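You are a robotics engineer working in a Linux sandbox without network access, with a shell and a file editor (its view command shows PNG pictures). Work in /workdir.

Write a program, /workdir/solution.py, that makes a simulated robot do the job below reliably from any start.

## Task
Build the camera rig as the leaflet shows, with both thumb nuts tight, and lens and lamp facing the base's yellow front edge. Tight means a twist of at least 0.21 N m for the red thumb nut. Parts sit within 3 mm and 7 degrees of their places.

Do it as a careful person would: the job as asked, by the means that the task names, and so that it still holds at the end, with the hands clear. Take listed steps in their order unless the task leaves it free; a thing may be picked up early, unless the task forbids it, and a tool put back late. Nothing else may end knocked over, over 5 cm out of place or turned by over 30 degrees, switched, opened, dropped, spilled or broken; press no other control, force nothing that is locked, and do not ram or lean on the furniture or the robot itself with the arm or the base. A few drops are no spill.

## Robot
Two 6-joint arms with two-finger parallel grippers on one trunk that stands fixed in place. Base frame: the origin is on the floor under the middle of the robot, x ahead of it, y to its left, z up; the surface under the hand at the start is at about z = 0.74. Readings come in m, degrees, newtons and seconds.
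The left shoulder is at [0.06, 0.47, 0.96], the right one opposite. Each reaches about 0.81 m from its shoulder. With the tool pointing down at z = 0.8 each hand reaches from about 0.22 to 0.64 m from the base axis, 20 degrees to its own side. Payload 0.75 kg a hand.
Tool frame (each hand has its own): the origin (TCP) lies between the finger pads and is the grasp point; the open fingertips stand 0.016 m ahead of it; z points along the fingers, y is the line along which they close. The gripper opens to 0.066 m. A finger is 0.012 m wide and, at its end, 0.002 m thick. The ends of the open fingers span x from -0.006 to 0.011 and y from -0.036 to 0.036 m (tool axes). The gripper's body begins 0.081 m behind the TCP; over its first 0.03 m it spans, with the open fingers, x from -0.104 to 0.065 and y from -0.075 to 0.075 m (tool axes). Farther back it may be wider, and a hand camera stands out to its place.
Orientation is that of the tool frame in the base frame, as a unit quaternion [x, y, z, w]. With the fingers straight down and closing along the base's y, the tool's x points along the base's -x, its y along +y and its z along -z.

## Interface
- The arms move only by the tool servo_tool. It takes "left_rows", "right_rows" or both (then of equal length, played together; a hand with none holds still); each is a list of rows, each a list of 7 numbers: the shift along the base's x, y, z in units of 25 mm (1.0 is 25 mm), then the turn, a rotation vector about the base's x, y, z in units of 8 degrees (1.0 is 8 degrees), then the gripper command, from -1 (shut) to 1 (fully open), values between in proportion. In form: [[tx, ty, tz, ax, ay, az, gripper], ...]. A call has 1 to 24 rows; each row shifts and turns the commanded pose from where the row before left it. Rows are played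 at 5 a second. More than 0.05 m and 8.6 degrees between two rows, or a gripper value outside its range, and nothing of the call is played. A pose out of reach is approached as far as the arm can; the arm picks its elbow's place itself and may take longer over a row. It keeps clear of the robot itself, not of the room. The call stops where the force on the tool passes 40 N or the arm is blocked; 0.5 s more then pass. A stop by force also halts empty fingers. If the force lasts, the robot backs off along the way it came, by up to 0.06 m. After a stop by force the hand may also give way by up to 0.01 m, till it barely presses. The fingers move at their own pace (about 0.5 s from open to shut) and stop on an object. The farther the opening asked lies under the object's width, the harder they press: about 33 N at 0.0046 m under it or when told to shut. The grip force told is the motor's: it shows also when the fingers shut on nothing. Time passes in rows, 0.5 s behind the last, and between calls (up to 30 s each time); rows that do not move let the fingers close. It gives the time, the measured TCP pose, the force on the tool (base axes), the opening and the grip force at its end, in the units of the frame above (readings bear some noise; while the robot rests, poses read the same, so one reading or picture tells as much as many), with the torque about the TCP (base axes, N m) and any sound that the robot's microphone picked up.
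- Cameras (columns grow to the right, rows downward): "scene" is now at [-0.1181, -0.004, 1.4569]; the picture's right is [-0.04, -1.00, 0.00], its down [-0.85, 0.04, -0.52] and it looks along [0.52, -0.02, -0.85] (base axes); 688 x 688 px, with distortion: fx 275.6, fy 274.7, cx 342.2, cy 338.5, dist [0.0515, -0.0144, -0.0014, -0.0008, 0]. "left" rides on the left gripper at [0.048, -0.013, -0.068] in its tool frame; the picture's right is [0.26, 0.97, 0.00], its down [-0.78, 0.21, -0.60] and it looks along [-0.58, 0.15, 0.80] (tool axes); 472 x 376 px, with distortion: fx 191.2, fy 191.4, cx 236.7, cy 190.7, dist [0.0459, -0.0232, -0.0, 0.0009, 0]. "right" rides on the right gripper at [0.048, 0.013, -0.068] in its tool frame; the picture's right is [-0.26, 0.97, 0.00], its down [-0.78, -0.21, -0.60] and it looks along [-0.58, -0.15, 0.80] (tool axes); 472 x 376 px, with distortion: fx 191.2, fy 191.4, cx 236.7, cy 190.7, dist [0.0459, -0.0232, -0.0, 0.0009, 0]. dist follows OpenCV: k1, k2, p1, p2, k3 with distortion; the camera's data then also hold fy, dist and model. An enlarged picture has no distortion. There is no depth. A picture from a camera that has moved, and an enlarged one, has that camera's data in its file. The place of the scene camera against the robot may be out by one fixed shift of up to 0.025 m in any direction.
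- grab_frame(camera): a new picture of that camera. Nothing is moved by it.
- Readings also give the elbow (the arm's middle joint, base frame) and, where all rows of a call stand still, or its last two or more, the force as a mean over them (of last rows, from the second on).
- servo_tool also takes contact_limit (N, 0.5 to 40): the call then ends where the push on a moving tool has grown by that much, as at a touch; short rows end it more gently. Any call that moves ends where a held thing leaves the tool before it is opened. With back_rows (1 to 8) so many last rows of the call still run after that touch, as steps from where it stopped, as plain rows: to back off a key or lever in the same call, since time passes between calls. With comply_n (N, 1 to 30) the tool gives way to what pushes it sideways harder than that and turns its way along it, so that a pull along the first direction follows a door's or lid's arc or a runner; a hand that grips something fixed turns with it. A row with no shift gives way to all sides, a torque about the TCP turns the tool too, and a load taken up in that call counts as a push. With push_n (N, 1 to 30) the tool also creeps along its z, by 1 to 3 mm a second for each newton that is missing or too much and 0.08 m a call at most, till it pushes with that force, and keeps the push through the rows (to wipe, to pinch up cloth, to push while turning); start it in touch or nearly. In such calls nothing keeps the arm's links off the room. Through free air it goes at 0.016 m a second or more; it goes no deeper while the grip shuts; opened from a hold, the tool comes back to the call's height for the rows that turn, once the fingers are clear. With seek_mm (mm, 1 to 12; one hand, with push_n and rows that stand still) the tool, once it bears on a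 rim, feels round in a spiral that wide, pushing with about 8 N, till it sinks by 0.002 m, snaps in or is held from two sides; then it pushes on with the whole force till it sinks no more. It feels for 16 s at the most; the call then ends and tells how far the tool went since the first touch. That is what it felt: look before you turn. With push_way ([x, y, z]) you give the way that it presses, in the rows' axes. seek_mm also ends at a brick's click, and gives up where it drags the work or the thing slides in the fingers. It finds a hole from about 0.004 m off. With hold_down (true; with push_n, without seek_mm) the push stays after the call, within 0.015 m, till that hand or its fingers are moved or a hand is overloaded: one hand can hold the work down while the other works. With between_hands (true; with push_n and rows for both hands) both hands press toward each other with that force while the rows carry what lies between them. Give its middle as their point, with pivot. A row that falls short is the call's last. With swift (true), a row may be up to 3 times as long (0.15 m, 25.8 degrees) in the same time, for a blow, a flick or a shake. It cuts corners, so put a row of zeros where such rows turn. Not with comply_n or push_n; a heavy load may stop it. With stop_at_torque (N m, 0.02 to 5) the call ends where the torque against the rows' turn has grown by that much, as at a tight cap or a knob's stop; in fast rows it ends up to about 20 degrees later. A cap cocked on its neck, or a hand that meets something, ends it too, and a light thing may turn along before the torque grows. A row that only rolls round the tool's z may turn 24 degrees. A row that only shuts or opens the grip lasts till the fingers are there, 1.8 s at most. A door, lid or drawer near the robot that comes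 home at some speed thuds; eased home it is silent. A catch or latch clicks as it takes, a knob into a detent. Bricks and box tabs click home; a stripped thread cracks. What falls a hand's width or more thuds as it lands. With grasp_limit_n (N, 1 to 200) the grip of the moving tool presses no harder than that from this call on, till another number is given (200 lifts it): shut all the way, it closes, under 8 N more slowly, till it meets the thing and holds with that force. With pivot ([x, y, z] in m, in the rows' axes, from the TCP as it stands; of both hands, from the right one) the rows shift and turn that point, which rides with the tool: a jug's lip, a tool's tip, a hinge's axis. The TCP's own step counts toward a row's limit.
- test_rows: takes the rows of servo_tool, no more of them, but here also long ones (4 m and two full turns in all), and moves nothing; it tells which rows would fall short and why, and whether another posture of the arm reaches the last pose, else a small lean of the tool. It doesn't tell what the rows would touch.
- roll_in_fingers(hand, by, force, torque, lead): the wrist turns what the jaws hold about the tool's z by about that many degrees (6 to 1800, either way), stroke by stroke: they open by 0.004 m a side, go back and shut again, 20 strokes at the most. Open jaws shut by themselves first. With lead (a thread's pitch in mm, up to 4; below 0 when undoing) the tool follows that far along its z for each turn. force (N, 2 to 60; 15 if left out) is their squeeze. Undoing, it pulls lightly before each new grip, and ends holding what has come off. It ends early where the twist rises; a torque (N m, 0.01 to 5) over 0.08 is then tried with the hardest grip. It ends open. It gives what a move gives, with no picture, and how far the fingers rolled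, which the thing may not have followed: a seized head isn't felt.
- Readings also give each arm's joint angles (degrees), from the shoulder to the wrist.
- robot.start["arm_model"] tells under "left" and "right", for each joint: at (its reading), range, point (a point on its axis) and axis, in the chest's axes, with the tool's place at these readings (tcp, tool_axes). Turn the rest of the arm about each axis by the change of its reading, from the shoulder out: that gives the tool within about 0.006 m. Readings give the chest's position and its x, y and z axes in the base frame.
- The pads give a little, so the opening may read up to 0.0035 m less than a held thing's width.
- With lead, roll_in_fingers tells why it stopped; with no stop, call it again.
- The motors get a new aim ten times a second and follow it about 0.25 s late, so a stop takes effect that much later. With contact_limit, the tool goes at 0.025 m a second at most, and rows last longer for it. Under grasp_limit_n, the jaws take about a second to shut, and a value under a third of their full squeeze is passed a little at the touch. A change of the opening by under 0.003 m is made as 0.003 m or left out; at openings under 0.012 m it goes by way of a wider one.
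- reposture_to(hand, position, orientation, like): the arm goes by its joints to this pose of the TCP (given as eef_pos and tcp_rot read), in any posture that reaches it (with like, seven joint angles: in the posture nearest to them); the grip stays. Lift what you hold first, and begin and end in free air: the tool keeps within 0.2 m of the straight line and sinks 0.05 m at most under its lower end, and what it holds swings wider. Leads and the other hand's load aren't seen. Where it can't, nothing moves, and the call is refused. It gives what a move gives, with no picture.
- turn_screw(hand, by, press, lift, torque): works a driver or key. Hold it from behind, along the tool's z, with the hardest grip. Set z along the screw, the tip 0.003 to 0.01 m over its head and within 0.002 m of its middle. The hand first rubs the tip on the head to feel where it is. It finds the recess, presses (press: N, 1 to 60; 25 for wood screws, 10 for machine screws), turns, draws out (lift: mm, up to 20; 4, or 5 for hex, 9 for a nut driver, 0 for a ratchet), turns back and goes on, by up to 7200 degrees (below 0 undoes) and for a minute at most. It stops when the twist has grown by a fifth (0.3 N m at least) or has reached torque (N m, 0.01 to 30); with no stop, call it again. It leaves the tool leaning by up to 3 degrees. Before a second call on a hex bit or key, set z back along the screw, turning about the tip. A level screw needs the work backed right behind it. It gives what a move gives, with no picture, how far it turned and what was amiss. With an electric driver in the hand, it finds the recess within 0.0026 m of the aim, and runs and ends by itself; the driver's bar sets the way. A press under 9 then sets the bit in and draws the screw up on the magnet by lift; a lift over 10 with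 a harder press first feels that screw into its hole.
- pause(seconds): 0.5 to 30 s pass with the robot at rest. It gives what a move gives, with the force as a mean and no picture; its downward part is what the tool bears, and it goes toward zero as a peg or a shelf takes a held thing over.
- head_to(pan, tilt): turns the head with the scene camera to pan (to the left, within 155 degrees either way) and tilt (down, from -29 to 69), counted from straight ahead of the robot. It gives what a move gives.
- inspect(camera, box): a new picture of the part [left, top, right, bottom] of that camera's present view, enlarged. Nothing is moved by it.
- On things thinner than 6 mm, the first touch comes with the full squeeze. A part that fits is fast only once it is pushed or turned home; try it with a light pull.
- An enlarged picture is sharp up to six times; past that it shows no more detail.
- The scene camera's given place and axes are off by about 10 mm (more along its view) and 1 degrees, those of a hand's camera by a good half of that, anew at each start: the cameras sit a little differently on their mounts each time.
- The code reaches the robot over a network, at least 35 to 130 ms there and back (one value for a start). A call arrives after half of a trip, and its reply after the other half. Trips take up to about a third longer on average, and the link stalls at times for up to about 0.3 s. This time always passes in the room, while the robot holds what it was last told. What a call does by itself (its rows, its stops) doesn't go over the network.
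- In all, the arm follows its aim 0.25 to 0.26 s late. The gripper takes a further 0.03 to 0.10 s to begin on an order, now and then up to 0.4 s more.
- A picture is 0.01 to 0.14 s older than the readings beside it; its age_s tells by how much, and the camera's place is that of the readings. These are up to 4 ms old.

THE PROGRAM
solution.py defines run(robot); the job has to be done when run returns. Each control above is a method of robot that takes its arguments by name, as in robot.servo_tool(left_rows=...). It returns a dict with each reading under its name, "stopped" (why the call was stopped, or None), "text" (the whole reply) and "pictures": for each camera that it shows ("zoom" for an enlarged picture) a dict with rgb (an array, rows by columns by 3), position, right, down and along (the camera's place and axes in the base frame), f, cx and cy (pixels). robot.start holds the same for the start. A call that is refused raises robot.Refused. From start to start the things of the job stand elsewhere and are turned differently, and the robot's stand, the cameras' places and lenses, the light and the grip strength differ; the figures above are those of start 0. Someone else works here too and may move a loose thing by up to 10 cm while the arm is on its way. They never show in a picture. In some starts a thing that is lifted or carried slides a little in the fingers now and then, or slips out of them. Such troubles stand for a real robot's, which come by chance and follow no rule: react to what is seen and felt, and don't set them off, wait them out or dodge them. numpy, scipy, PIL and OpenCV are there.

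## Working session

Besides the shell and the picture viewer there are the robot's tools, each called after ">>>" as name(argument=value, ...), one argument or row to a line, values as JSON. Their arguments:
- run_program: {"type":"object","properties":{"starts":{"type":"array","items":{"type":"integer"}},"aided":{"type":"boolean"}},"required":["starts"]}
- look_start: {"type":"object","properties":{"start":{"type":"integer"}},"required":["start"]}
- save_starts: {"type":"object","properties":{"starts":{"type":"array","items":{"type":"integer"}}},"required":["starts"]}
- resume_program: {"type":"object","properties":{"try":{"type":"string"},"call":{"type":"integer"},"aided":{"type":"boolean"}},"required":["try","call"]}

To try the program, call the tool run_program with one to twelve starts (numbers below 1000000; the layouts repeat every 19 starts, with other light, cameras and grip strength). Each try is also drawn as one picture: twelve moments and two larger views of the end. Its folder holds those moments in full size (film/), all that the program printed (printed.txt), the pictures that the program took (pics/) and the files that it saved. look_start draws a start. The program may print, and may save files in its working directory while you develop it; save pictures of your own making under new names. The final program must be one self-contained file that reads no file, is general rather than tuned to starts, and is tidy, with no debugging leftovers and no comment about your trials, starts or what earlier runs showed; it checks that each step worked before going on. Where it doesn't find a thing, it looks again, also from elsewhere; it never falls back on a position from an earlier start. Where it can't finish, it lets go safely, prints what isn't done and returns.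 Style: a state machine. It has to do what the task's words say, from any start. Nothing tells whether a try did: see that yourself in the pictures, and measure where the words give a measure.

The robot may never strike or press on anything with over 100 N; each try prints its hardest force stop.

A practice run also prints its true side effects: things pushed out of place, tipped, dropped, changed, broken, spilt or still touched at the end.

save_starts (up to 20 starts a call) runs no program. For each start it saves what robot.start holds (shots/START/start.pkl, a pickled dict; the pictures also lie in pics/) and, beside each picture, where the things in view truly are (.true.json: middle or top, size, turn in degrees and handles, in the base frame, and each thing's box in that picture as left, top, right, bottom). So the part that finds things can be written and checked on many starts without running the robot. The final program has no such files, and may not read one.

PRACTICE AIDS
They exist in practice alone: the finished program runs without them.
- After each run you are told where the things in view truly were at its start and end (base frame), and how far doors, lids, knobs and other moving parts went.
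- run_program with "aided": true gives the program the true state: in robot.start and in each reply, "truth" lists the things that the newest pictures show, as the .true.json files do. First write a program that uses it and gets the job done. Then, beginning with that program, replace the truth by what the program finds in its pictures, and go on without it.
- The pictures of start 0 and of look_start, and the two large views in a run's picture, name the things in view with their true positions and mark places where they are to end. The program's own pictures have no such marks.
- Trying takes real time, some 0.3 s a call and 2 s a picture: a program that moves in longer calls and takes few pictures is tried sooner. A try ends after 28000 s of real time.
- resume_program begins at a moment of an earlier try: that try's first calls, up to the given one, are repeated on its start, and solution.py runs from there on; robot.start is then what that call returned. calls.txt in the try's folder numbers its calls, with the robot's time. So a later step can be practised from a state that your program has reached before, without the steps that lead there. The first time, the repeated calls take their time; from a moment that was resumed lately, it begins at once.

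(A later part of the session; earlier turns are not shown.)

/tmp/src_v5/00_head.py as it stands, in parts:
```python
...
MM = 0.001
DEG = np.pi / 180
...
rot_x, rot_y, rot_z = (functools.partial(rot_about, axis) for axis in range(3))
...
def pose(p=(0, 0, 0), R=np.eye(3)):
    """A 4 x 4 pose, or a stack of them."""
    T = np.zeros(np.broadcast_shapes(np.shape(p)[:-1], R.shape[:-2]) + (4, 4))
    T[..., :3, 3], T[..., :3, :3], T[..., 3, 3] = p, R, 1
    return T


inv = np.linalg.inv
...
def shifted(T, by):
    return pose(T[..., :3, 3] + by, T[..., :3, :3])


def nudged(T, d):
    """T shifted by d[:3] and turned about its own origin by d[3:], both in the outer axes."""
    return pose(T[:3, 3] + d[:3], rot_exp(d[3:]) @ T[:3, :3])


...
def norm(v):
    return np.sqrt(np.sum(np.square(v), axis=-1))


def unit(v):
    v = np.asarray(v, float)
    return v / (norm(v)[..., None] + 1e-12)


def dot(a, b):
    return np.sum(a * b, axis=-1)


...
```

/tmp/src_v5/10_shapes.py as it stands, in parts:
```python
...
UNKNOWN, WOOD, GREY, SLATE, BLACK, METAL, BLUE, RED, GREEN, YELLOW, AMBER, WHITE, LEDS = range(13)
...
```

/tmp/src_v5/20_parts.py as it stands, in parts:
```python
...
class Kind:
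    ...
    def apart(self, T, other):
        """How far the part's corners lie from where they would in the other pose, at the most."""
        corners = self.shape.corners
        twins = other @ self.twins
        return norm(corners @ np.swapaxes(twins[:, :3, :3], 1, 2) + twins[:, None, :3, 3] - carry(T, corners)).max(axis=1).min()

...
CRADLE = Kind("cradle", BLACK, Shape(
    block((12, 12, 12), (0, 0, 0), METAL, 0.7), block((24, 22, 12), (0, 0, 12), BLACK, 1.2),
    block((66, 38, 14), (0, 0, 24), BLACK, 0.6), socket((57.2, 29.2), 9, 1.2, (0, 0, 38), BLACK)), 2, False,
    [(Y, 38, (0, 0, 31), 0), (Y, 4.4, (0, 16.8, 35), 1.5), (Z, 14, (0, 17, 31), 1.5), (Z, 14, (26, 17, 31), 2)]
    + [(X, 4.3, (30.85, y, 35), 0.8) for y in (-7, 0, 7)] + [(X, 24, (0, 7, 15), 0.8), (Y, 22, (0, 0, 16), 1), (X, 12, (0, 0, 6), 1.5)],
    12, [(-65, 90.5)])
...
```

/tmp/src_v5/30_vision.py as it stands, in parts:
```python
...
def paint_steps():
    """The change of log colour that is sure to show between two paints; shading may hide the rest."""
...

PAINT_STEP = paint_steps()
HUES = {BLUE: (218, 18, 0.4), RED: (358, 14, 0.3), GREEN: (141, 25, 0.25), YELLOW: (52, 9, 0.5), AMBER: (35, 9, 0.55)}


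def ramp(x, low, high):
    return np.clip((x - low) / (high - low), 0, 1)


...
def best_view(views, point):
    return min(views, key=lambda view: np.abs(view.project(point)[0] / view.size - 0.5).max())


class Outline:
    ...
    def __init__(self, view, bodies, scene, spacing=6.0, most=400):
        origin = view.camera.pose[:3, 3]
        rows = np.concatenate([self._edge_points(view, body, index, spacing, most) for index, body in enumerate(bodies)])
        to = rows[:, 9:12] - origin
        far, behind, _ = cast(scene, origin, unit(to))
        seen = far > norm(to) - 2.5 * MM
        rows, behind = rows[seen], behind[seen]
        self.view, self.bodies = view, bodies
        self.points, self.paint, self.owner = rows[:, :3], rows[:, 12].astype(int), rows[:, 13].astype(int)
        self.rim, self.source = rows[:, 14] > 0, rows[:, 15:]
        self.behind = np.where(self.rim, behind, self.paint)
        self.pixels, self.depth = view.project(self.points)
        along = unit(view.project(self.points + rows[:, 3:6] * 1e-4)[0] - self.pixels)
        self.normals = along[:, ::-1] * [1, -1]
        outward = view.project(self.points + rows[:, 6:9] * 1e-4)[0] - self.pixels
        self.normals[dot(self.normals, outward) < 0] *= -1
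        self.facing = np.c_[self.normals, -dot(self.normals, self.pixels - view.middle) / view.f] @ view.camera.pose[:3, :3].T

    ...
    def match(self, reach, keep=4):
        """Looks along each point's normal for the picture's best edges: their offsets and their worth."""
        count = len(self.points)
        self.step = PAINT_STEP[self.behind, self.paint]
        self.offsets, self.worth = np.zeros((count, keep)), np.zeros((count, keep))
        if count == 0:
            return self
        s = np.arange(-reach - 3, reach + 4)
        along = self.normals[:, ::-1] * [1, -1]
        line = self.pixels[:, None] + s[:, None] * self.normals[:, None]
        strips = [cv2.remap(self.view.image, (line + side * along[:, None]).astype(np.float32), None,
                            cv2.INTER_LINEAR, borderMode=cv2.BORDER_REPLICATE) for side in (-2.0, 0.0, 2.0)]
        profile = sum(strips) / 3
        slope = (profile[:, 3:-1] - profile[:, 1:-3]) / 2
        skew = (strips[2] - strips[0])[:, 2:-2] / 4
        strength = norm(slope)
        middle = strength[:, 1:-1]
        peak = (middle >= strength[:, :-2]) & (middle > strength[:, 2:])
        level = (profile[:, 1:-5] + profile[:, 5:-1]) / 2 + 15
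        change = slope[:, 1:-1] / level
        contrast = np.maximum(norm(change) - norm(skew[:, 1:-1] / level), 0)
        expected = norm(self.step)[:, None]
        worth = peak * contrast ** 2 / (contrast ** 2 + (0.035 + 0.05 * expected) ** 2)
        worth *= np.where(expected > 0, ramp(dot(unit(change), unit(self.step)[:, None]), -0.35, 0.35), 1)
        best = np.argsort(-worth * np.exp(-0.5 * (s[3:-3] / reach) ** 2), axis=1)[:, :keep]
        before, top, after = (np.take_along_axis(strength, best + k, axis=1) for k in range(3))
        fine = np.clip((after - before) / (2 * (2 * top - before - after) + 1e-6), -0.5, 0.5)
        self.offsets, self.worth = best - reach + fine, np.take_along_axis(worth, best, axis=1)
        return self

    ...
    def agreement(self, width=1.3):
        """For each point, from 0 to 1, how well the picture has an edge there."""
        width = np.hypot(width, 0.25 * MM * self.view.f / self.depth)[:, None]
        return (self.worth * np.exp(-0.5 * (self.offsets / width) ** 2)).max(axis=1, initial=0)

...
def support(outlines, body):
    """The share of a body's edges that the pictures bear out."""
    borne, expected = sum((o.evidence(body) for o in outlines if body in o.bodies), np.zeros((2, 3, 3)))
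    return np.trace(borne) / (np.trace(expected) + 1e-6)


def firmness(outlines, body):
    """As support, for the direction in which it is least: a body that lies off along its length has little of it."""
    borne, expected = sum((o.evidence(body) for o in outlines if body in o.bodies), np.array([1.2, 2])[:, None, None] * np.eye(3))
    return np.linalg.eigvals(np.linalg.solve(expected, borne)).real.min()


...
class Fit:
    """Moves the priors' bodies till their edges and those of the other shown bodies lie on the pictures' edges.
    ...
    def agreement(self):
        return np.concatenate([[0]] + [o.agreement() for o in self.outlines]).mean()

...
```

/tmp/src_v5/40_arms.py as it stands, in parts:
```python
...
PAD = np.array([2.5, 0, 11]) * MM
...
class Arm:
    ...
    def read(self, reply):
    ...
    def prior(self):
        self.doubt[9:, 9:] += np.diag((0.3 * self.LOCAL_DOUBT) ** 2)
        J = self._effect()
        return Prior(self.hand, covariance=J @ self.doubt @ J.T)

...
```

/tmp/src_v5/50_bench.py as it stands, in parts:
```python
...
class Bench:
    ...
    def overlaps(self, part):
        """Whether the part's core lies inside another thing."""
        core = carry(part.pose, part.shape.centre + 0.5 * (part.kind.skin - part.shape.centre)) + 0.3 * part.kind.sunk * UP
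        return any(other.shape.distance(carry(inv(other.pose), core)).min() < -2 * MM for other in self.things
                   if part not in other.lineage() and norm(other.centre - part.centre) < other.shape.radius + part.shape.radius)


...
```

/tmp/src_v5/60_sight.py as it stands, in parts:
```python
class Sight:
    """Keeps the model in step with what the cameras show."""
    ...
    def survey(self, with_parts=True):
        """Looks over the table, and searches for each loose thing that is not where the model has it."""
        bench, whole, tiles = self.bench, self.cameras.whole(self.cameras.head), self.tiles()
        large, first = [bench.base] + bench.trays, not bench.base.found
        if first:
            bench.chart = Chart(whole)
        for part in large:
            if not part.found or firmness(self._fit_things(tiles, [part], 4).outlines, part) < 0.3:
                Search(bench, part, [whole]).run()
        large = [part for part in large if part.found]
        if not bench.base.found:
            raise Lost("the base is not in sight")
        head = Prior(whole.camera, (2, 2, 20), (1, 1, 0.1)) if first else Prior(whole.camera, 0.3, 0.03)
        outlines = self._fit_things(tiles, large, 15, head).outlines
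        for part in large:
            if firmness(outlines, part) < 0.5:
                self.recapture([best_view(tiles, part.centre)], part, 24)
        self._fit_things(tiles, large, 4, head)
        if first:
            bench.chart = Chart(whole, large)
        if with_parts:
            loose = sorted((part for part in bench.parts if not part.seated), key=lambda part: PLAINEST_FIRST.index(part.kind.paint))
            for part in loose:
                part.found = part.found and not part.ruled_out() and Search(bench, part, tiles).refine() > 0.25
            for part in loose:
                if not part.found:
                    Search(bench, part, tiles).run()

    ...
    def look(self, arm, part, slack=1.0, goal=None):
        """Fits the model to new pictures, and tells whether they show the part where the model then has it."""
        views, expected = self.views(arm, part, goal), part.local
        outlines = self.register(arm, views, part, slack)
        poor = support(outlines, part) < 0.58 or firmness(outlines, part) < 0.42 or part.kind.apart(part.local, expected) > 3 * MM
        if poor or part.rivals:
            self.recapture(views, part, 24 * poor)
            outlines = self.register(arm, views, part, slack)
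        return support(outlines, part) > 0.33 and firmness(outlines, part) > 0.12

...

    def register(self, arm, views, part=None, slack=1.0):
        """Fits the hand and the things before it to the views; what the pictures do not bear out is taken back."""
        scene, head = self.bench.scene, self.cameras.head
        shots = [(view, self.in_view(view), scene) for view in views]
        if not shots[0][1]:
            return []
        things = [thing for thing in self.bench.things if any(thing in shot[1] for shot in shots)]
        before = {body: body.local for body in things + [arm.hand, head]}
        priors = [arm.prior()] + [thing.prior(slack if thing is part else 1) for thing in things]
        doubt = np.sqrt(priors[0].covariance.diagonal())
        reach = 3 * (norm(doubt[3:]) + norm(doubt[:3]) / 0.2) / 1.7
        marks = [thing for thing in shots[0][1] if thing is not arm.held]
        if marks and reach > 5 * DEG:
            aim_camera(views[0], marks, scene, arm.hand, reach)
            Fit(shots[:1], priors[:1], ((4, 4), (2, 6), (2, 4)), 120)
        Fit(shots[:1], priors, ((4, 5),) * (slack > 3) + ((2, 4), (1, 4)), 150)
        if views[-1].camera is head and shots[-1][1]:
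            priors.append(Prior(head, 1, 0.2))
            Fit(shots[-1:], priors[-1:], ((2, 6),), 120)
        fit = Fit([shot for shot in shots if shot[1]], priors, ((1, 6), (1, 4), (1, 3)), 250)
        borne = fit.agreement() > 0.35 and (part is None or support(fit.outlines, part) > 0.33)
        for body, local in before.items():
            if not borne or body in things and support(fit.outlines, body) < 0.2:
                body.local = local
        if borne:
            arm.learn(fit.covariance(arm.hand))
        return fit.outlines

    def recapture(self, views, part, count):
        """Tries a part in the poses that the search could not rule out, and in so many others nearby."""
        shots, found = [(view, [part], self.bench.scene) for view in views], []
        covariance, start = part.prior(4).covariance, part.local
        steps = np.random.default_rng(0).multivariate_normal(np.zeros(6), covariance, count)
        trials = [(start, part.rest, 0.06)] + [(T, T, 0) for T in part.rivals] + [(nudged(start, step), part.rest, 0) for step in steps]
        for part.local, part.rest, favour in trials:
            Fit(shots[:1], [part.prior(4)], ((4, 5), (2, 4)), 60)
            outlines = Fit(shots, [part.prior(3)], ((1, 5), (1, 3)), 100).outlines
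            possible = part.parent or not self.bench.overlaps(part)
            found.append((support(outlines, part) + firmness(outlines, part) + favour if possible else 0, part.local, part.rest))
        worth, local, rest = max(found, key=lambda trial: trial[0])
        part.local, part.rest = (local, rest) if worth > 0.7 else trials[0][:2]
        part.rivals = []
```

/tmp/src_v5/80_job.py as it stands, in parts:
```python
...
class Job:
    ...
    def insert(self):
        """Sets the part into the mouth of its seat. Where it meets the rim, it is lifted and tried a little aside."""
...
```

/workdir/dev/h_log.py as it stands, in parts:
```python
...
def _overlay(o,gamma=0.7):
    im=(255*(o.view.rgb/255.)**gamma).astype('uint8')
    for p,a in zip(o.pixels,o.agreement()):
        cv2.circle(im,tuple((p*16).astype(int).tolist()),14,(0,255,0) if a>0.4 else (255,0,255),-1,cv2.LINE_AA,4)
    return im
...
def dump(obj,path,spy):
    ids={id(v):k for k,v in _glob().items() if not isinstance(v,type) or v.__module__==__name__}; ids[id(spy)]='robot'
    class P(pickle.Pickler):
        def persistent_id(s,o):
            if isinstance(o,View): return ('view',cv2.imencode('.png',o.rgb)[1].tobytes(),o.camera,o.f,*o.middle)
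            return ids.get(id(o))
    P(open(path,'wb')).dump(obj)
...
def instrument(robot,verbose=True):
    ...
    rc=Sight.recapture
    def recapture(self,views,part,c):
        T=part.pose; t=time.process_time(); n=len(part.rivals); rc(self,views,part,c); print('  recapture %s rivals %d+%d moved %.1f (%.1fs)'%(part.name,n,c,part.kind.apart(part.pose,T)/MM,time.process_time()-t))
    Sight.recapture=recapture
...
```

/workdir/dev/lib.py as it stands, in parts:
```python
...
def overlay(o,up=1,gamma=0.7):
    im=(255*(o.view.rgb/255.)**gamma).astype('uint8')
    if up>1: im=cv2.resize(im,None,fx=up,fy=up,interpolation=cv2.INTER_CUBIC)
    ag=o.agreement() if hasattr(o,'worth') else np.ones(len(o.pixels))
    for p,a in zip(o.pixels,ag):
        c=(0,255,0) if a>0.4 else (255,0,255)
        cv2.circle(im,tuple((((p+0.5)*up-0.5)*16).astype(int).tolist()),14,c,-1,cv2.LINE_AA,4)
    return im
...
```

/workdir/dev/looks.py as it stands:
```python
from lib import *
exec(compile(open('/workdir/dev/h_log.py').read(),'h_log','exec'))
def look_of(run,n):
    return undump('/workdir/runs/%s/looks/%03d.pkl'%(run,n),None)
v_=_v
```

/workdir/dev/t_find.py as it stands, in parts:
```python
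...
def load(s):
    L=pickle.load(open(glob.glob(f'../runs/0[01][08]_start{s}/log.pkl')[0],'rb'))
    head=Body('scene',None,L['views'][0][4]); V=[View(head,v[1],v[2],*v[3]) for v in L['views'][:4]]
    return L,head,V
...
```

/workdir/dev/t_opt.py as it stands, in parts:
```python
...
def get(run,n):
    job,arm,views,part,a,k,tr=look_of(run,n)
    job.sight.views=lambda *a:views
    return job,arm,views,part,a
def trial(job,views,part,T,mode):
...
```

```bash
cd /workdir && sed -n '/\[.*\] pick battery/,/\] pick post/p' runs/024_start65/out.txt | head -32 | cut -c1-200; echo ...; sed -n '/pick cradle right w4 c2.1/,/pick microphone/p' runs/024_start65/out.txt | head -36| cut -c1-200
```

```text
[142 #89] pick battery right w38 c0.4 14>15
  L12 ag0.81 h0.9/0.2 s0.84 f0.72 d0.1/0.9 E[-7 -1 0] t0
   slide [0.0 0.4 -0.4]/0.2
  L13 ag0.79 h0.2/0.1 s0.84 f0.72 d0.1/0.1 E[-7 -1 0] t0
   slide [1.1 -0.8 -1.0]/0.3
  L14 ag0.75 h0.2/0.1 s0.81 f0.73 d0.1/0.1 E[-7 -2 0] t0
   settle5 [-0.2 0.2 -0.9]/0.4
   grip 37.1 33N
   !! servo_tool stopped in row 9 (right hand): the held thing left the tool; the commanded pose is now the measured one []
the right arm was stopped: stopped in row 9 (right hand): the held thing left the tool; the commanded pose is now the measured one
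[166 #106] recover 
   grip 0.0 23N
 survey S3 post+1 nut+1 nut+1 cradle+1 windscreen+2 (2s)
 final 
[180 #118] choose 
[180 #118] pick battery right w38 c0.5 15>15
  L15 ag0.75 h1.0/0.2 s0.83 f0.75 d0.4/0.5 E[-6 -1 0] t0
   slide [0.1 1.3 -0.8]/0.3
  L16 ag0.78 h0.3/0.1 s0.84 f0.79 d0.2/0.2 E[-6 -2 0] t0
   settle2 [-0.4 -0.1 -0.4]/0.6
   slide [1.8 0.6 1.4]/0.2
  L17 ag0.76 h0.2/0.1 s0.81 f0.76 d0.2/0.1 E[-6 -3 0] t0
   settle3 [0.1 -0.2 0.2]/0.2
   grip 37.1 34N
   slide [0.1 -0.9 0.4]/0.3
  L18 ag0.72 h0.1/0.1 s0.74 f0.68 d0.9/0.3 E[-6 -2 1] t0
[204 #137] carry 
  L19 ag0.71 h1.5/0.4 s0.63 f0.61 d3.8/0.7 off[-2.4 -1.0 24.5]/0.6 E[-1 1 0] t0
  recapture battery rivals 0+24 moved 0.2 (0.5s)
  L20 ag0.71 h0.2/0.1 s0.63 f0.60 d0.1/0.2 off[-2.4 -1.0 24.5]/0.5 E[-1 1 0] t0
[209 #141] insert 
   slide [0.8 2.0 3.9]/0.7
...
[956 #680] pick cradle right w4 c2.1 60>0
  L108 ag0.68 h1.4/0.3 s0.64 f0.44 d0.8/0.7 E[-12 -5 0] t61
   slide [0.0 0.9 -0.6]/0.4
  L109 ag0.61 h1.7/0.1 s0.48 f0.26 d8.3/1.7 E[-13 -14 0] t61
  recapture cradle rivals 0+24 moved 9.2 (0.3s)
  L110 ag0.62 h1.0/0.0 s0.50 f0.28 d8.1/1.4 E[-13 -13 0] t61
   settle2 [0.1 -0.2 0.6]/0.2
   slide [0.5 -0.5 -0.3]/0.2
  L111 ag0.64 h0.6/0.2 s0.50 f0.26 d0.9/1.1 E[-13 -14 -0] t61
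  recapture cradle rivals 0+24 moved 8.9 (0.3s)
  L112 ag0.61 h0.2/0.1 s0.49 f0.38 d2.5/2.9 E[-12 -9 0] t61
   settle3 [-0.8 0.1 -0.4]/0.7
   grip 0.0 26N
the cradle is not between the fingers
[980 #697] recover 
   grip 0.0 25N
 survey S4 cradle moved 17 windscreen+2 (1s)
 final bat 0.60/0.9/1 pos 0.60/0.4/0 pos 0.54/0.7/1 bar 0.63/0.9/1 nut 0.60/0.4/1 nut 0.60/0.5/1 lam 0.61/0.8/0
[993 #708] choose 
[993 #708] pick cradle right w4 c3.3 61>0
  L113 ag0.72 h0.8/0.3 s0.63 f0.46 d0.5/0.8 E[-11 -4 0] t61
   slide [-0.4 -1.3 -1.3]/0.5
  L114 ag0.61 h0.3/0.0 s0.56 f0.43 d3.4/4.9 E[-11 -7 0] t61
  recapture cradle rivals 0+24 moved 5.6 (0.4s)
  L115 ag0.59 h0.1/0.0 s0.44 f0.34 d1.2/3.2 E[-11 -9 0] t61
   settle1 [-0.5 -0.3 1.1]/0.2
   slide [-0.3 0.4 -0.2]/0.4
  L116 ag0.64 h0.5/0.2 s0.53 f0.29 d2.5/6.4 E[-12 -11 -0] t61
  recapture cradle rivals 0+24 moved 8.2 (0.3s)
  L117 ag0.65 h0.6/0.1 s0.63 f0.53 d0.6/0.5 E[-11 -5 -1] t61
   settle1 [-0.6 0.8 0.9]/0.3
   grip 3.2 33N
   slide [-1.2 0.0 0.7]/0.4
  L118 ag0.65 h0.3/0.1 s0.66 f0.38 d10.5/14.6 E[-9 -4 3] t61
  recapture cradle rivals 0+24 moved 4.6 (0.4s)
  L119 ag0.64 h0.1/0.0 s0.65 f0.37 d0.6/0.8 E[-10 -5 4] t61
```

```bash
cd /workdir
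cd dev && cat > t1.py <<'EOF'
from t_opt import *
ims=[]
for run,n in (('024_start65',108),('024_start65',109),('024_start65',111),('024_start65',115),('020_start59',108),('020_start59',110)):
    job,arm,views,part,a=get(run,n)
    fit=job.sight.register(arm,views,part,*a[:1])
    ims.append(_overlay(fit[1],0.6) if 0 else overlay(fit[1],1,0.6))
cv2.imwrite('../pics/a.png',np.vstack([np.hstack(ims[:3]),np.hstack(ims[3:])])[:,:,::-1])
EOF
python3 t1.py; grep -n -A22 "pick cradle" ../runs/020_start59/out.txt | grep -E "L1|pick|not" | cut -c1-120 | head -30
```

```text
331:[853 #582] pick cradle right w14 c2.3 28>28 via [46 -51 75]
346-  L100 ag0.75 h0.3/0.1 s0.73 f0.64 d0.0/0.1 E[6 -1 -0] t62
351-  L101 ag0.66 h0.1/0.1 s0.63 f0.49 d0.6/1.5 E[6 -1 0] t61
353:[913 #621] pick cradle right w4 c2.1 60>0
354-  L102 ag0.64 h2.0/1.3 s0.56 f0.32 d1.4/1.2 E[5 -3 0] t61
356-  L103 ag0.56 h0.6/0.1 s0.46 f0.32 d1.7/1.4 E[3 -4 0] t61
358-  L104 ag0.55 h1.0/0.2 s0.37 f0.24 d3.7/2.7 E[5 -7 0] t61
360-  L105 ag0.62 h0.7/0.1 s0.48 f0.31 d5.4/4.9 E[5 -6 0] t61
363-  L106 ag0.65 h0.8/0.2 s0.55 f0.26 d2.7/1.9 E[4 -9 -0] t61
365-  L107 ag0.64 h1.1/0.0 s0.53 f0.24 d4.1/1.1 E[4 -8 -0] t61
368-the cradle is not between the fingers
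373:[949 #646] pick cradle right w4 c2.9 61>0
374-  L108 ag0.60 h1.7/1.3 s0.50 f0.38 d5.7/0.4 E[4 5 1] t61
376-  L109 ag0.65 h0.6/0.1 s0.63 f0.52 d1.7/1.7 E[4 -7 -1] t61
378-  L110 ag0.62 h0.3/0.0 s0.53 f0.41 d1.7/1.4 E[4 -9 -0] t61
380-  L111 ag0.62 h0.2/0.1 s0.56 f0.44 d1.7/1.6 E[4 -8 -1] t61
383-  L112 ag0.61 h0.8/0.1 s0.55 f0.40 d2.6/0.4 E[4 -10 -0] t61
385-  L113 ag0.66 h0.9/0.1 s0.65 f0.48 d0.9/0.4 E[5 -8 2] t61
389-  L114 ag0.65 h0.5/0.2 s0.72 f0.62 d6.7/4.9 E[2 -1 -0] t61
391-  L115 ag0.71 h0.2/0.0 s0.81 f0.74 d0.3/0.4 E[4 -3 0] t61
393-  L116 ag0.75 h0.8/0.3 s0.78 f0.72 d1.9/3.1 off[-8.4 3.0 34.7]/4.0 E[0 1 1] t4
```

View /workdir/pics/a.png

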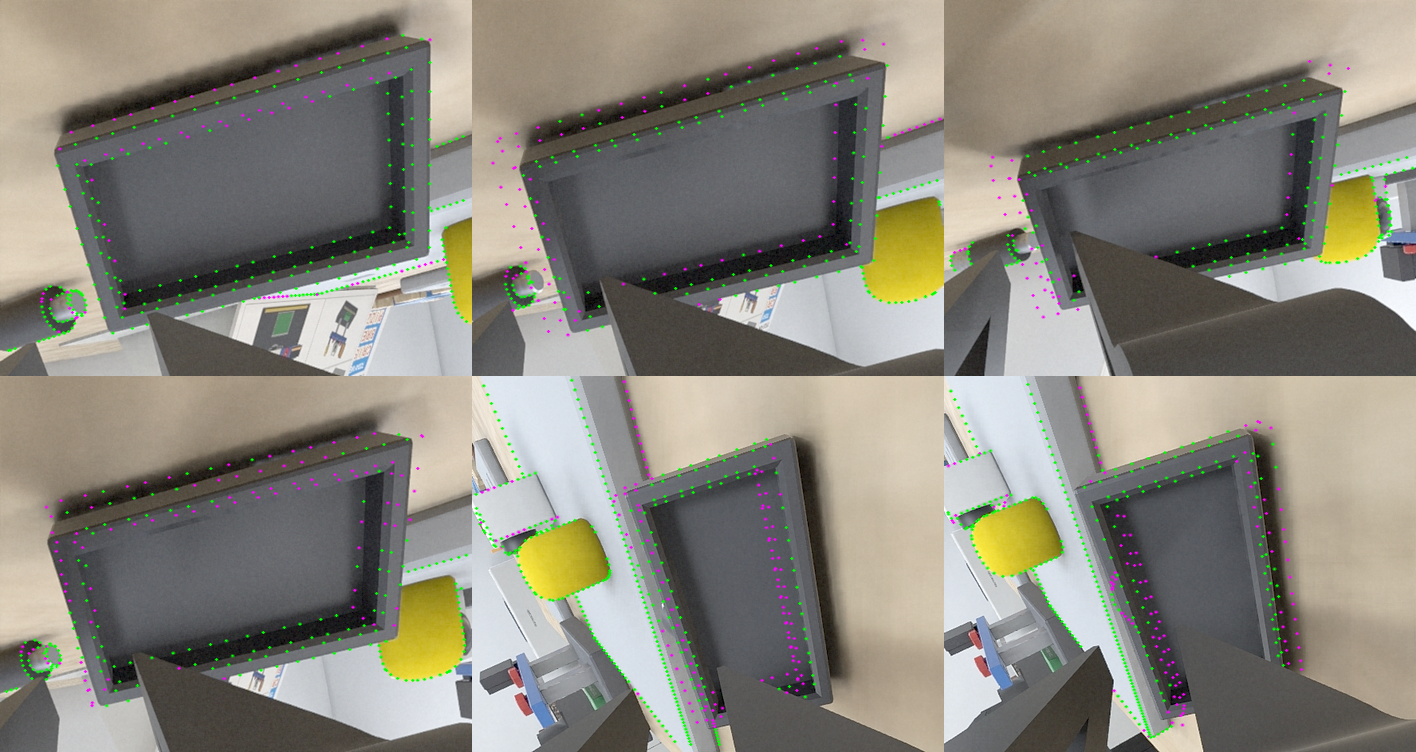

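```bash
cd /workdir && cat > /tmp/e1.py <<'EOF'
import sys; sys.path.insert(0,'/tmp'); from ed import sub
sub('30_vision.py','''        rows, behind = rows[seen], behind[seen]
''','''        behind[(far < norm(to) + 8 * MM) & (rows[:, 12] == BLACK) & (behind != BLACK)] = UNKNOWN
        rows, behind = rows[seen], behind[seen]
''')
sub('30_vision.py','''        s = np.arange(-reach - 3, reach + 4)
''','''        s = np.arange(-reach - 5, reach + 6)
''')
sub('30_vision.py','''        slope = (profile[:, 3:-1] - profile[:, 1:-3]) / 2
        skew = (strips[2] - strips[0])[:, 2:-2] / 4
        strength = norm(slope)
        middle = strength[:, 1:-1]
        peak = (middle >= strength[:, :-2]) & (middle > strength[:, 2:])
        level = (profile[:, 1:-5] + profile[:, 5:-1]) / 2 + 15
        change = slope[:, 1:-1] / level
        contrast = np.maximum(norm(change) - norm(skew[:, 1:-1] / level), 0)
''','''        slope = (profile[:, 2:] - profile[:, :-2]) / 2
        skew = (strips[2] - strips[0])[:, 5:-5] / 4
        strength = norm(slope[:, 3:-3])
        middle = strength[:, 1:-1]
        peak = (middle >= strength[:, :-2]) & (middle > strength[:, 2:])
        level = (profile[:, 3:-7] + profile[:, 7:-3]) / 2 + 15
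        change = slope[:, 4:-4] / level
        shading = np.maximum(np.minimum(*(dot(near / level, unit(change)) for near in (slope[:, :-8], slope[:, 8:]))), 0)
        contrast = np.maximum(norm(change) - norm(skew / level) - SH * shading, 0)
''')
sub('30_vision.py','''(s[3:-3] / reach)''','''(s[5:-5] / reach)''')
sub('30_vision.py','''PAINT_STEP = paint_steps()
''','''PAINT_STEP = paint_steps()
SH = float(__import__("os").environ.get("SH", 1.5))
''')
EOF
python3 /tmp/e1.py; cd dev; cat > t1.py <<'EOF'
from t_opt import *
ims=[]
for run,n in (('024_start65',108),('024_start65',109),('024_start65',111),('024_start65',115),('020_start59',102),('020_start59',110),('023_start63',102),('023_start63',105),('023_start63',110)):
    job,arm,views,part,a=get(run,n); T0=part.local
    fit=job.sight.register(arm,views,part,*a[:1]); s0=support(fit,part)+firmness(fit,part); start=part.local
    steps=np.random.default_rng(0).multivariate_normal(np.zeros(6),part.prior(4).covariance,80)
    res=[[trial(job,views,part,nudged(start,s),mode) for s in steps] for mode in (0,4)]
    sc,T=max(sum(res,[]),key=lambda r:r[0]); part.local=T
    other=max([x[0] for x in sum(res,[]) if part.kind.apart(T,x[1])>4*MM])
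    fit=job.sight.register(arm,views,part,*a[:1])
    print(run,n,'first %.2f best %.2f other %.2f then %.2f; from exp %.1f'%(s0,sc,other,support(fit,part)+firmness(fit,part),part.kind.apart(T,T0)/MM),[sum(part.kind.apart(T,x[1])<2*MM for x in r) for r in res])
    ims.append(overlay(fit[1],1,0.6))
cv2.imwrite('../pics/a.png',np.vstack([np.hstack(ims[i:i+3]) for i in (0,3,6)])[:,:,::-1])
EOF
python3 t1.py
```

```text
024_start65 108 first 1.52 best 1.49 other 1.27 then 1.52; from exp 1.1 [np.int64(6), np.int64(18)]
024_start65 109 first 0.65 best 1.44 other 1.11 then 0.68; from exp 1.1 [np.int64(0), np.int64(1)]
024_start65 111 first 0.81 best 1.39 other 1.20 then 0.77; from exp 10.7 [np.int64(9), np.int64(0)]
024_start65 115 first 0.97 best 1.49 other 1.16 then 1.10; from exp 11.4 [np.int64(1), np.int64(7)]
020_start59 102 first 1.52 best 1.54 other 1.18 then 1.52; from exp 2.5 [np.int64(5), np.int64(27)]
020_start59 110 first 1.09 best 1.19 other 1.11 then 0.91; from exp 11.7 [np.int64(1), np.int64(4)]
023_start63 102 first 1.49 best 1.54 other 1.20 then 1.49; from exp 1.1 [np.int64(1), np.int64(31)]
023_start63 105 first 0.77 best 1.52 other 1.20 then 1.49; from exp 13.5 [np.int64(0), np.int64(13)]
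023_start63 110 first 0.77 best 1.29 other 1.21 then 1.36; from exp 4.8 [np.int64(4), np.int64(1)]
```

View /workdir/pics/a.png

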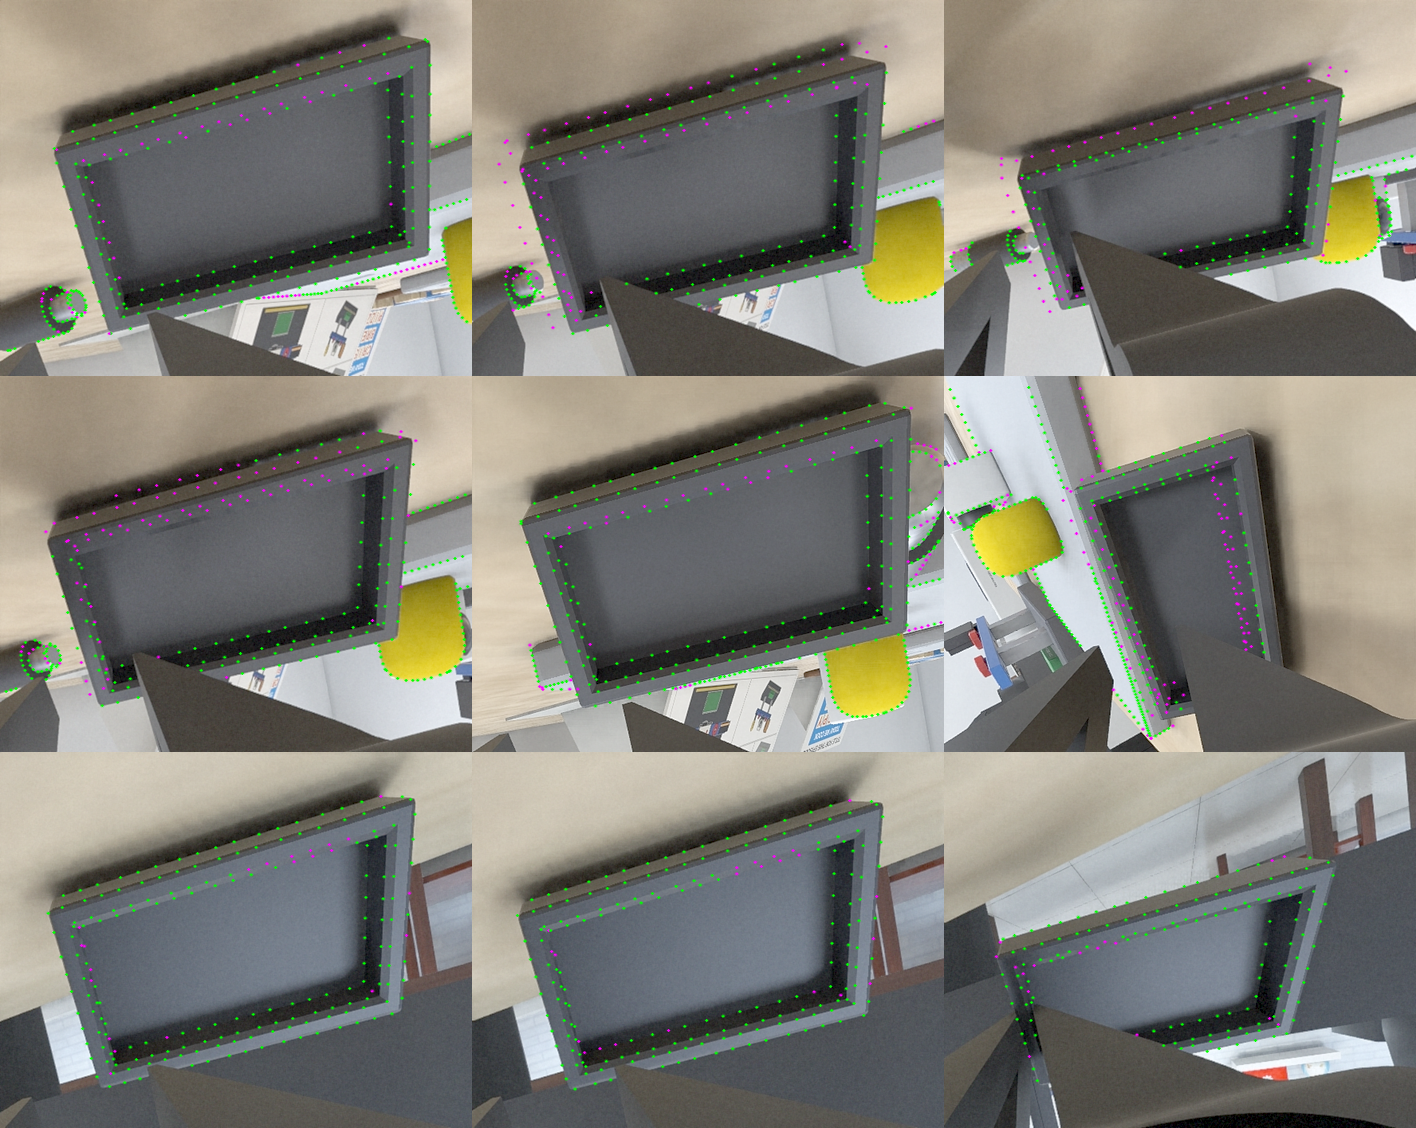

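```bash
cd /workdir && cat > /tmp/e1.py <<'EOF'
import sys; sys.path.insert(0,'/tmp'); from ed import sub
sub('60_sight.py','''            self.recapture(views, part, 24 * poor)
            outlines = self.register(arm, views, part, slack)
''','''            self.recapture(views, part, 36 * poor, expected)
            outlines = self.register(arm, views, part, slack, near=True)
''')
sub('60_sight.py','''    def register(self, arm, views, part=None, slack=1.0):
        """Fits the hand and the things before it to the views; what the pictures do not bear out is taken back."""
''','''    def register(self, arm, views, part=None, slack=1.0, near=False):
        """Fits the hand and the things before it to the views, coarsely first unless they are near already.

        What the pictures do not bear out is taken back.
        """
''')
sub('60_sight.py','''        if marks and reach > 5 * DEG:
''','''        if marks and reach > 5 * DEG and not near:
''')
sub('60_sight.py','''        Fit(shots[:1], priors, ((4, 5),) * (slack > 3) + ((2, 4), (1, 4)), 150)
''','''        if not near:
            Fit(shots[:1], priors, ((4, 5),) * (slack > 3) + ((2, 4), (1, 4)), 150)
''')
sub('60_sight.py','''((1, 6), (1, 4), (1, 3)), 250)''','''((1, 4 if near else 6), (1, 4), (1, 3)), 250)''')
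s=open('/workdir/src/60_sight.py').read()
i=s.index('    def recapture(')
s=s[:i]+'''    def recapture(self, views, part, count, expected):
        """Tries a part where it was expected, in the poses that the search could not rule out, and in so many others nearby."""
        shots, start, rest = [(view, [part], self.bench.scene) for view in views], part.local, part.rest
        wide, close = (shots[:1], ((4, 5), (2, 4))), (shots[1:] or shots, ((4, 8), (4, 5), (2, 6), (2, 4)))

        def tried(local, rest, lead_in=None):
            part.local, part.rest = local, rest
            if lead_in:
                Fit(lead_in[0], [part.prior(4)], lead_in[1], 80)
            outlines = Fit(shots, [part.prior(3)], ((1, 5), (1, 3)), 100).outlines
            favour = 0.1 * ramp(part.kind.apart(part.local, expected), 7 * MM, 2 * MM)
            possible = part.parent or not self.bench.overlaps(part)
            return (support(outlines, part) + firmness(outlines, part) + favour if possible else 0), part.local, rest

        steps = np.random.default_rng(0).multivariate_normal(np.zeros(6), part.prior(4).covariance, count)
        found = [tried(start, rest), tried(expected, rest), tried(expected, rest, close)] + [tried(T, T, wide) for T in part.rivals]
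        found += [tried(nudged((start, expected)[k % 2], step), rest, close if k % 3 else wide) for k, step in enumerate(steps)]
        found = [tried(*trial[1:]) for trial in sorted(found, key=lambda trial: -trial[0])[:4]]
        worth, *best = max(found, key=lambda trial: trial[0])
        part.local, part.rest = best if worth > 0.7 else (start, rest)
        part.rivals = []
'''
open('/workdir/src/60_sight.py','w').write(s)
sub('60_sight.py','''self.recapture([best_view(tiles, part.centre)], part, 24)''','''self.recapture([best_view(tiles, part.centre)], part, 24, part.local)''')
sub('dev/h_log.py','''def recapture(self,views,part,c):''','''def recapture(self,views,part,c,e):''')
sub('dev/h_log.py','''rc(self,views,part,c);''','''rc(self,views,part,c,e);''')
EOF
python3 /tmp/e1.py; cd dev; cat > t_reg.py <<'EOF'
# t_reg.py OUT RUN... : replays the first register of each look through Sight.look, plain and disturbed
from looks import *
import re
out={}; rng=np.random.default_rng(1)
def get(run,n):
    job,arm,views,part,a,k,tr=look_of(run,n); job.sight.views=lambda *a:views
    return job,arm,views,part,a
for run in sys.argv[2:]:
    L=open('/workdir/runs/%s/out.txt'%run).read().split('\n')
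    ns=[int(m[1]) for p,l in zip(L,L[1:]) for m in [re.match(r'  L(\d+) ag.* s0',l)] if m and 'recapture' not in p]
    for n in ns:
        job,arm,views,part,a=get(run,n)
        if part.kind is not CRADLE and n%3: continue
        last=[]; reg=job.sight.register; job.sight.register=lambda *a,**k:(last.append(reg(*a,**k)),last[-1])[1]
        ok=job.sight.look(arm,part,*a); T0=inv(arm.hand.pose)@part.pose; o=last[-1]; rec=len(last)>1
        row=dict(kind=part.name,ok=ok,s=support(o,part),f=firmness(o,part),T=T0,rec=rec,ag=np.concatenate([x.agreement() for x in o]).mean(),e=0,ok2=True)
        if not part.kind.large:
            job,arm,views,part,a=get(run,n); held=part.parent is arm.hand; rng=np.random.default_rng(n)
            if held: part.local=shifted(pose(PAD+[rng.normal()*.002,0,rng.normal()*.002],rot_y(rng.normal()*5*DEG))@pose(-PAD)@part.local,arm.hand.pose[2,:3]*rng.uniform(0,.013))
            elif not part.seated: part.local=nudged(part.local,np.r_[rng.normal(size=2)*.006,0,0,0,rng.normal()*6*DEG])
            else: part.local=nudged(part.local,np.r_[0,0,.006,rng.normal(size=2)*4*DEG,0])
            row['ok2']=job.sight.look(arm,part,*a); row['e']=part.kind.apart(inv(arm.hand.pose)@part.pose,T0)/MM; row['held']=held
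        out[run,n]=row
pickle.dump(out,open(sys.argv[1],'wb'))
EOF
cat > t_reg2.py <<'EOF'
import pickle,sys,numpy as np,glob
D=[{k:v for f in glob.glob('/tmp/reg_%s*.pkl'%t) for k,v in pickle.load(open(f,'rb')).items()} for t in sys.argv[1:]]
for kind in sorted({r['kind'] for r in D[0].values()}):
    print('%-6s'%kind[:6],' | '.join('n%3d s%.2f/%.2f f%.2f/%.2f ag%.2f rec%2d no%d bad%2d miss%d'%(len(R),np.mean(c('s')),min(c('s')),np.mean(c('f')),min(c('f')),min(c('ag')),sum(c('rec')),sum(~c('ok')),sum((c('e')>2.5)&c('ok2')),sum(~c('ok2'))) for d in D for R in [[r for r in d.values() if r['kind']==kind]] for c in [lambda k,R=R:np.array([r[k] for r in R])]))
print([(k[0][-2:],k[1],r['kind'][:3],'H' if r.get('held') else '',round(r['e'])) for k,r in sorted(D[-1].items()) if r['e']>2.5 or not r['ok2']])
EOF
mkdir -p /tmp/old/dev; cat > reg.sh <<'EOF'
#!/bin/sh
cd /workdir/dev
python3 t_reg.py /tmp/reg_$1_a.pkl 020_start59 023_start61 023_start63 024_start67 &
python3 t_reg.py /tmp/reg_$1_b.pkl 024_start65 024_start68 024_start69 023_start62; wait
EOF
chmod +x reg.sh; time ./reg.sh new; python3 t_reg2.py new
```

```text
bar    n 21 s0.77/0.66 f0.65/0.52 ag0.70 rec 0 no0 bad 0 miss0
base   n 13 s0.84/0.77 f0.68/0.45 ag0.65 rec 0 no0 bad 0 miss0
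batter n 25 s0.72/0.57 f0.61/0.39 ag0.68 rec 3 no0 bad 0 miss0
camera n 22 s0.71/0.60 f0.64/0.53 ag0.63 rec 2 no0 bad 0 miss0
cradle n 97 s0.78/0.55 f0.68/0.37 ag0.59 rec20 no0 bad 8 miss0
filter n 19 s0.75/0.65 f0.58/0.41 ag0.66 rec 4 no0 bad 0 miss0
lamp   n 23 s0.75/0.67 f0.66/0.52 ag0.66 rec 2 no0 bad 0 miss0
microp n 23 s0.73/0.60 f0.64/0.47 ag0.64 rec 0 no0 bad 0 miss0
nut    n 85 s0.68/0.54 f0.60/0.40 ag0.52 rec10 no0 bad 0 miss1
post   n 48 s0.66/0.45 f0.58/0.44 ag0.61 rec 6 no0 bad 1 miss0
windsc n 20 s0.79/0.74 f0.71/0.66 ag0.70 rec 3 no0 bad 0 miss0
[('59', 108, 'cra', '', 14), ('59', 112, 'cra', '', 7), ('59', 116, 'cra', 'H', 3), ('62', 63, 'nut', '', 17), ('63', 106, 'cra', '', 3), ('63', 108, 'cra', '', 3), ('65', 108, 'cra', '', 6), ('65', 116, 'cra', '', 8), ('65', 118, 'cra', 'H', 10), ('69', 39, 'pos', 'H', 4)]
real	4m27.050s
user	8m36.571s
sys	0m1.408s
```

```bash
cd /workdir/dev && cat t_survey.py sets.py | head -70; cat jobs.py sim.sh t_sim.py
```

```text
from sets import *
from t_find import report
run0=Search.run
for r,head,V,truth in sets(sys.argv[1:]):
    B=Bench({}); S=Sight(Cams(head,V),B); t0=time.time(); W=[]
    def run(s): w=run0(s); W.append((s.part.name[:3],w,len(s.part.rivals))); return w
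    Search.run=run; S.survey(); t1=time.time()
    f=[firmness(S._fit_things(V[1:],[p],4).outlines,p) for p in [B.base]+B.trays]
    print(r[4:],'%.0fs'%(t1-t0),v_(f,2),' '.join('%s%d'%(n,w*100) for n,w,k in W if w<0.42),[p.name for p in B.parts+B.trays if not p.found],report(B,dict(truth=truth)),flush=True)
"""first-survey picture sets: sets() yields (name, head, [whole]+tiles, truth)"""
from looks import *
import cv2
def first_views(run):
    job,tiles,truth=undump('/workdir/runs/%s/looks/S0.pkl'%run,None); head=tiles[0].camera
    f=sorted(glob.glob('/workdir/runs/%s/pics/*_scene.png'%run))[2]; p=json.load(open(f[:-3]+'json')); p['rgb']=cv2.imread(f)[:,:,::-1].copy()
    return head,[to_view(p,head)]+tiles,truth
def sets(names=None):
    runs=sorted(os.path.basename(r) for r in glob.glob('/workdir/runs/0*') if os.path.exists(r+'/looks/S0.pkl') and os.path.exists(r+'/pics/000_scene.png') and open(r+'/out.txt').read().startswith('[0 #0]') or r.split('/')[-1][:3] in('008','010'))
    for r in runs:
        if names and not any(r.endswith(n) for n in names): continue
        if r[:3] in('008','010'):
            L=pickle.load(open('/workdir/runs/%s/log.pkl'%r,'rb')); head=Body('scene',None,L['views'][0][4]); V=[View(head,v[1],v[2],*v[3]) for v in L['views'][:4]]; truth=L['truth']
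        else: head,V,truth=first_views(r)
        n=int(r.split('start')[1])%19; t0=json.load(open('/workdir/shots/%d/pics/000_scene.true.json'%n)); t0=t0['things'] if 'things' in t0 else list(t0.values())[0]
        truth=list(truth)+[t for t in t0 if not any(u['name']==t['name'] and norm(np.subtract(u['centre'],t['centre']))<0.03 for u in truth)]
        yield r,head,V,truth
class Cams:
    def __init__(s,head,V): s.head=head; s.V=V; s.k=0
    def whole(s,c): s.k=0; return s.V[0]
    def close_up(s,c,p): s.k+=1; return s.V[s.k]
from looks import *
import sets
class FakeRobot:
    start=pickle.load(open('/workdir/shots/0/start.pkl','rb'))
    class Refused(Exception): pass
FR=FakeRobot()
class Cams:
    def __init__(s,head,V): s.head=head; s.V=V; s.k=0
    def whole(s,c): s.k=0; return s.V[0]
    def close_up(s,c,p): s.k+=1; return s.V[s.k]
CK={}
def job_of(n):
    if n in CK:
        f=CK[n]
        if not os.path.exists('/workdir/runs/'+f): f=os.path.relpath(min(glob.glob('/workdir/runs/'+f.split('/')[0]+'/ck/*.pkl'),key=lambda f:int(os.path.basename(f)[:-4])),'/workdir/runs')
        old=undump('/workdir/runs/'+f,FR)[0]
    else:
        f='/workdir/dev/cache/job%d.pkl'%n
        if not os.path.exists(f):
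            r,head,V,truth=next(sets.sets(['start%d'%({0:38,4:42,5:43,9:47,11:49,13:51,17:55}.get(n,n+19))])); L=dict(truth=truth); job=Job(FR)
            for a in job.arms.values(): a.q=a.joints_for(upright(a,40,0.28,1.08)); a.place_bodies()
            Sight(Cams(head,V),job.bench).survey(); os.makedirs('cache',exist_ok=True)
            b=job.bench.base; tb=[t for t in L['truth'] if 'base' in t['name']][0]
            for a in job.arms.values(): a.error[6:8]=(b.centre-tb['centre'])[:2]; a.place_bodies()
            dump((job,''),f,FR)
        old=undump(f,FR)[0]
    job=Job(FR); job.bench.chart=old.bench.chart
    for p,o in zip([job.bench.base]+job.bench.trays+job.bench.parts,[old.bench.base]+old.bench.trays+old.bench.parts):
        p.local,p.rest,p.found=o.local,o.rest,o.found
    for s in SIDES:
        a=job.arms[s]; a.error=old.arms[s].error.copy(); a.q=a.joints_for(upright(a,40,0.28,1.08)); a.place_bodies()
    return job
if __name__=='__main__':
    for n in range(19):
        j=job_of(n); B=j.bench
        print(n,[p.name for p in B.parts+B.trays if not p.found],'bar y %.2f'%B.bar.centre[1],[v_(a.error[6:8]*1000,0) for a in j.arms.values()],flush=True)
#!/bin/sh
cd /workdir/dev; (python3 t_sim.py $1 $2 0 1 2 3 4 5 6 7 8 > /tmp/s1.txt 2>&1 & python3 t_sim.py $1 $2 9 10 11 12 13 14 15 16 17 18 > /tmp/s2.txt 2>&1; wait); cat /tmp/s1.txt /tmp/s2.txt | cut -c1-300
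"""offline planning: drags with noise, then every move. usage: t_sim.py [-r seed] layouts"""
from jobs import *
args=sys.argv[1:]; seed=0; rand=False
if args and args[0] in('-r','-s'): rand=args[0]=='-r'; seed=int(args[1]); args=args[2:]
lean=lambda H:'%d%s'%(angle_between(H[:3,2],-UP)/DEG,'^' if H[2,0]>0.1 else '')
for n in map(int,args or range(19)):
    rng=np.random.default_rng(seed*100+n); job=job_of(n); B=job.bench; P=job.planner; t0=time.time()
    if rand:
        T=B.base.pose
        for _ in range(200):
            B.base.lay(pose(T[:3,3]+np.r_[rng.normal(0,0.025,2),0],rot_z(rng.uniform(0,6.28))))
            if P.clearance(carry(B.base.pose,BASE.skin[BASE.skin[:,2]>0.01])[None],0.008,[B.base])>0: break
        else: B.base.lay(T)
    f=lambda T:'%d,%d,%d'%(*(T[:2,3]*1000),np.arctan2(T[1,0],T[0,0])/DEG)
    s='%d %s'%(n,f(B.base.pose)); bad=''
    try:
        while True:
            job.choose(); m=job.move
            if m is None: break
            p=m.part
            if p is B.base:
                d=difference(job.way[-1],job.way[0]); L=norm(d[:3])
                B.base.lay(nudged(job.way[-1],np.r_[rng.normal(0,0.003+0.05*L,2),0,0,0,rng.normal(0,2*DEG+0.2*abs(d[5]))])); s+=' %s%d>%s'%(m.arm.side[0].upper(),L*1000,f(B.base.pose))
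                continue
            if p is B.parts[0]: s+=' c%.1f |'%Haul(P).hardship(B.base.pose)
            if m.cost>1.5 or m.spot is not None: s+=' %s:%s%.1f(%s>%s)%s'%(p.name[:3],m.arm.side[0],m.cost,lean(m.grip),lean(m.goal@inv(m.hold)),'' if m.spot is None else 'via%d,%d,%d'%tuple(m.spot[:3,3]*100))
            if m.spot is None: p.sit(p.home); p.done=True
            else: p.lay(m.spot)
            if all(p.done for p in B.parts): break
    except Lost as e: bad=' LOST '+str(e)
    print(s,'' if all(p.done for p in B.parts) else 'FAIL'+bad,'%.0fs'%(time.time()-t0),flush=True)
```

```bash
cd /workdir/dev && (python3 t_survey.py 60 61 62 63 64 65 66 20 21 22 25 27 > /tmp/o1 2>&1 & python3 t_survey.py 67 68 69 38 42 43 47 49 51 55 33 34 35 37 > /tmp/o2 2>&1; wait); cat /tmp/o1 /tmp/o2 | cut -c1-200
```

```text
start20 5s [0.58 0.71 0.55] tra37 tra36 [] 
start21 4s [0.66 0.65 0.58] tra33 [] 
start22 4s [0.57 0.67 0.39] tra33 [] 
start25 5s [0.68 0.71 0.64] tra39 [] 
start27 4s [0.69 0.71 0.62] tra36 [] 
start60 5s [0.58 0.69 0.53] tra34 [] 
start61 3s [0.57 0.67 0.60] tra32 [] 
start62 3s [0.53 0.70 0.69] tra32 tra31 [] 
start63 4s [0.65 0.70 0.50] tra38 [] 
start64 4s [0.67 0.67 0.51] tra27 [] 
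start65 4s [0.67 0.71 0.65] tra38 [] 
start66 4s [0.69 0.67 0.68] tra28 [] 
start33 5s [0.66 0.67 0.66] tra41 [] 
start34 4s [0.66 0.74 0.67] bas37 tra36 [] 
start35 5s [0.66 0.69 0.67] tra40 tra36 [] 
start37 4s [0.58 0.67 0.59] tra38 [] 
start38 4s [0.59 0.69 0.66] tra31 [] 
start42 4s [0.58 0.69 0.63] bas41 tra28 [] 
start43 4s [0.57 0.67 0.68] tra39 tra36 [] 
start47 3s [0.68 0.66 0.67] tra31 tra21 [] 
start49 4s [0.58 0.71 0.68] tra35 [] 
start51 4s [0.70 0.70 0.71] tra36 [] 
start55 5s [0.72 0.67 0.67] bas36 tra38 tra36 [] 
start67 4s [0.58 0.71 0.61] tra40 [] 
start68 4s [0.61 0.74 0.70] tra31 [] 
start69 4s [0.67 0.70 0.68] tra35 [] 
```

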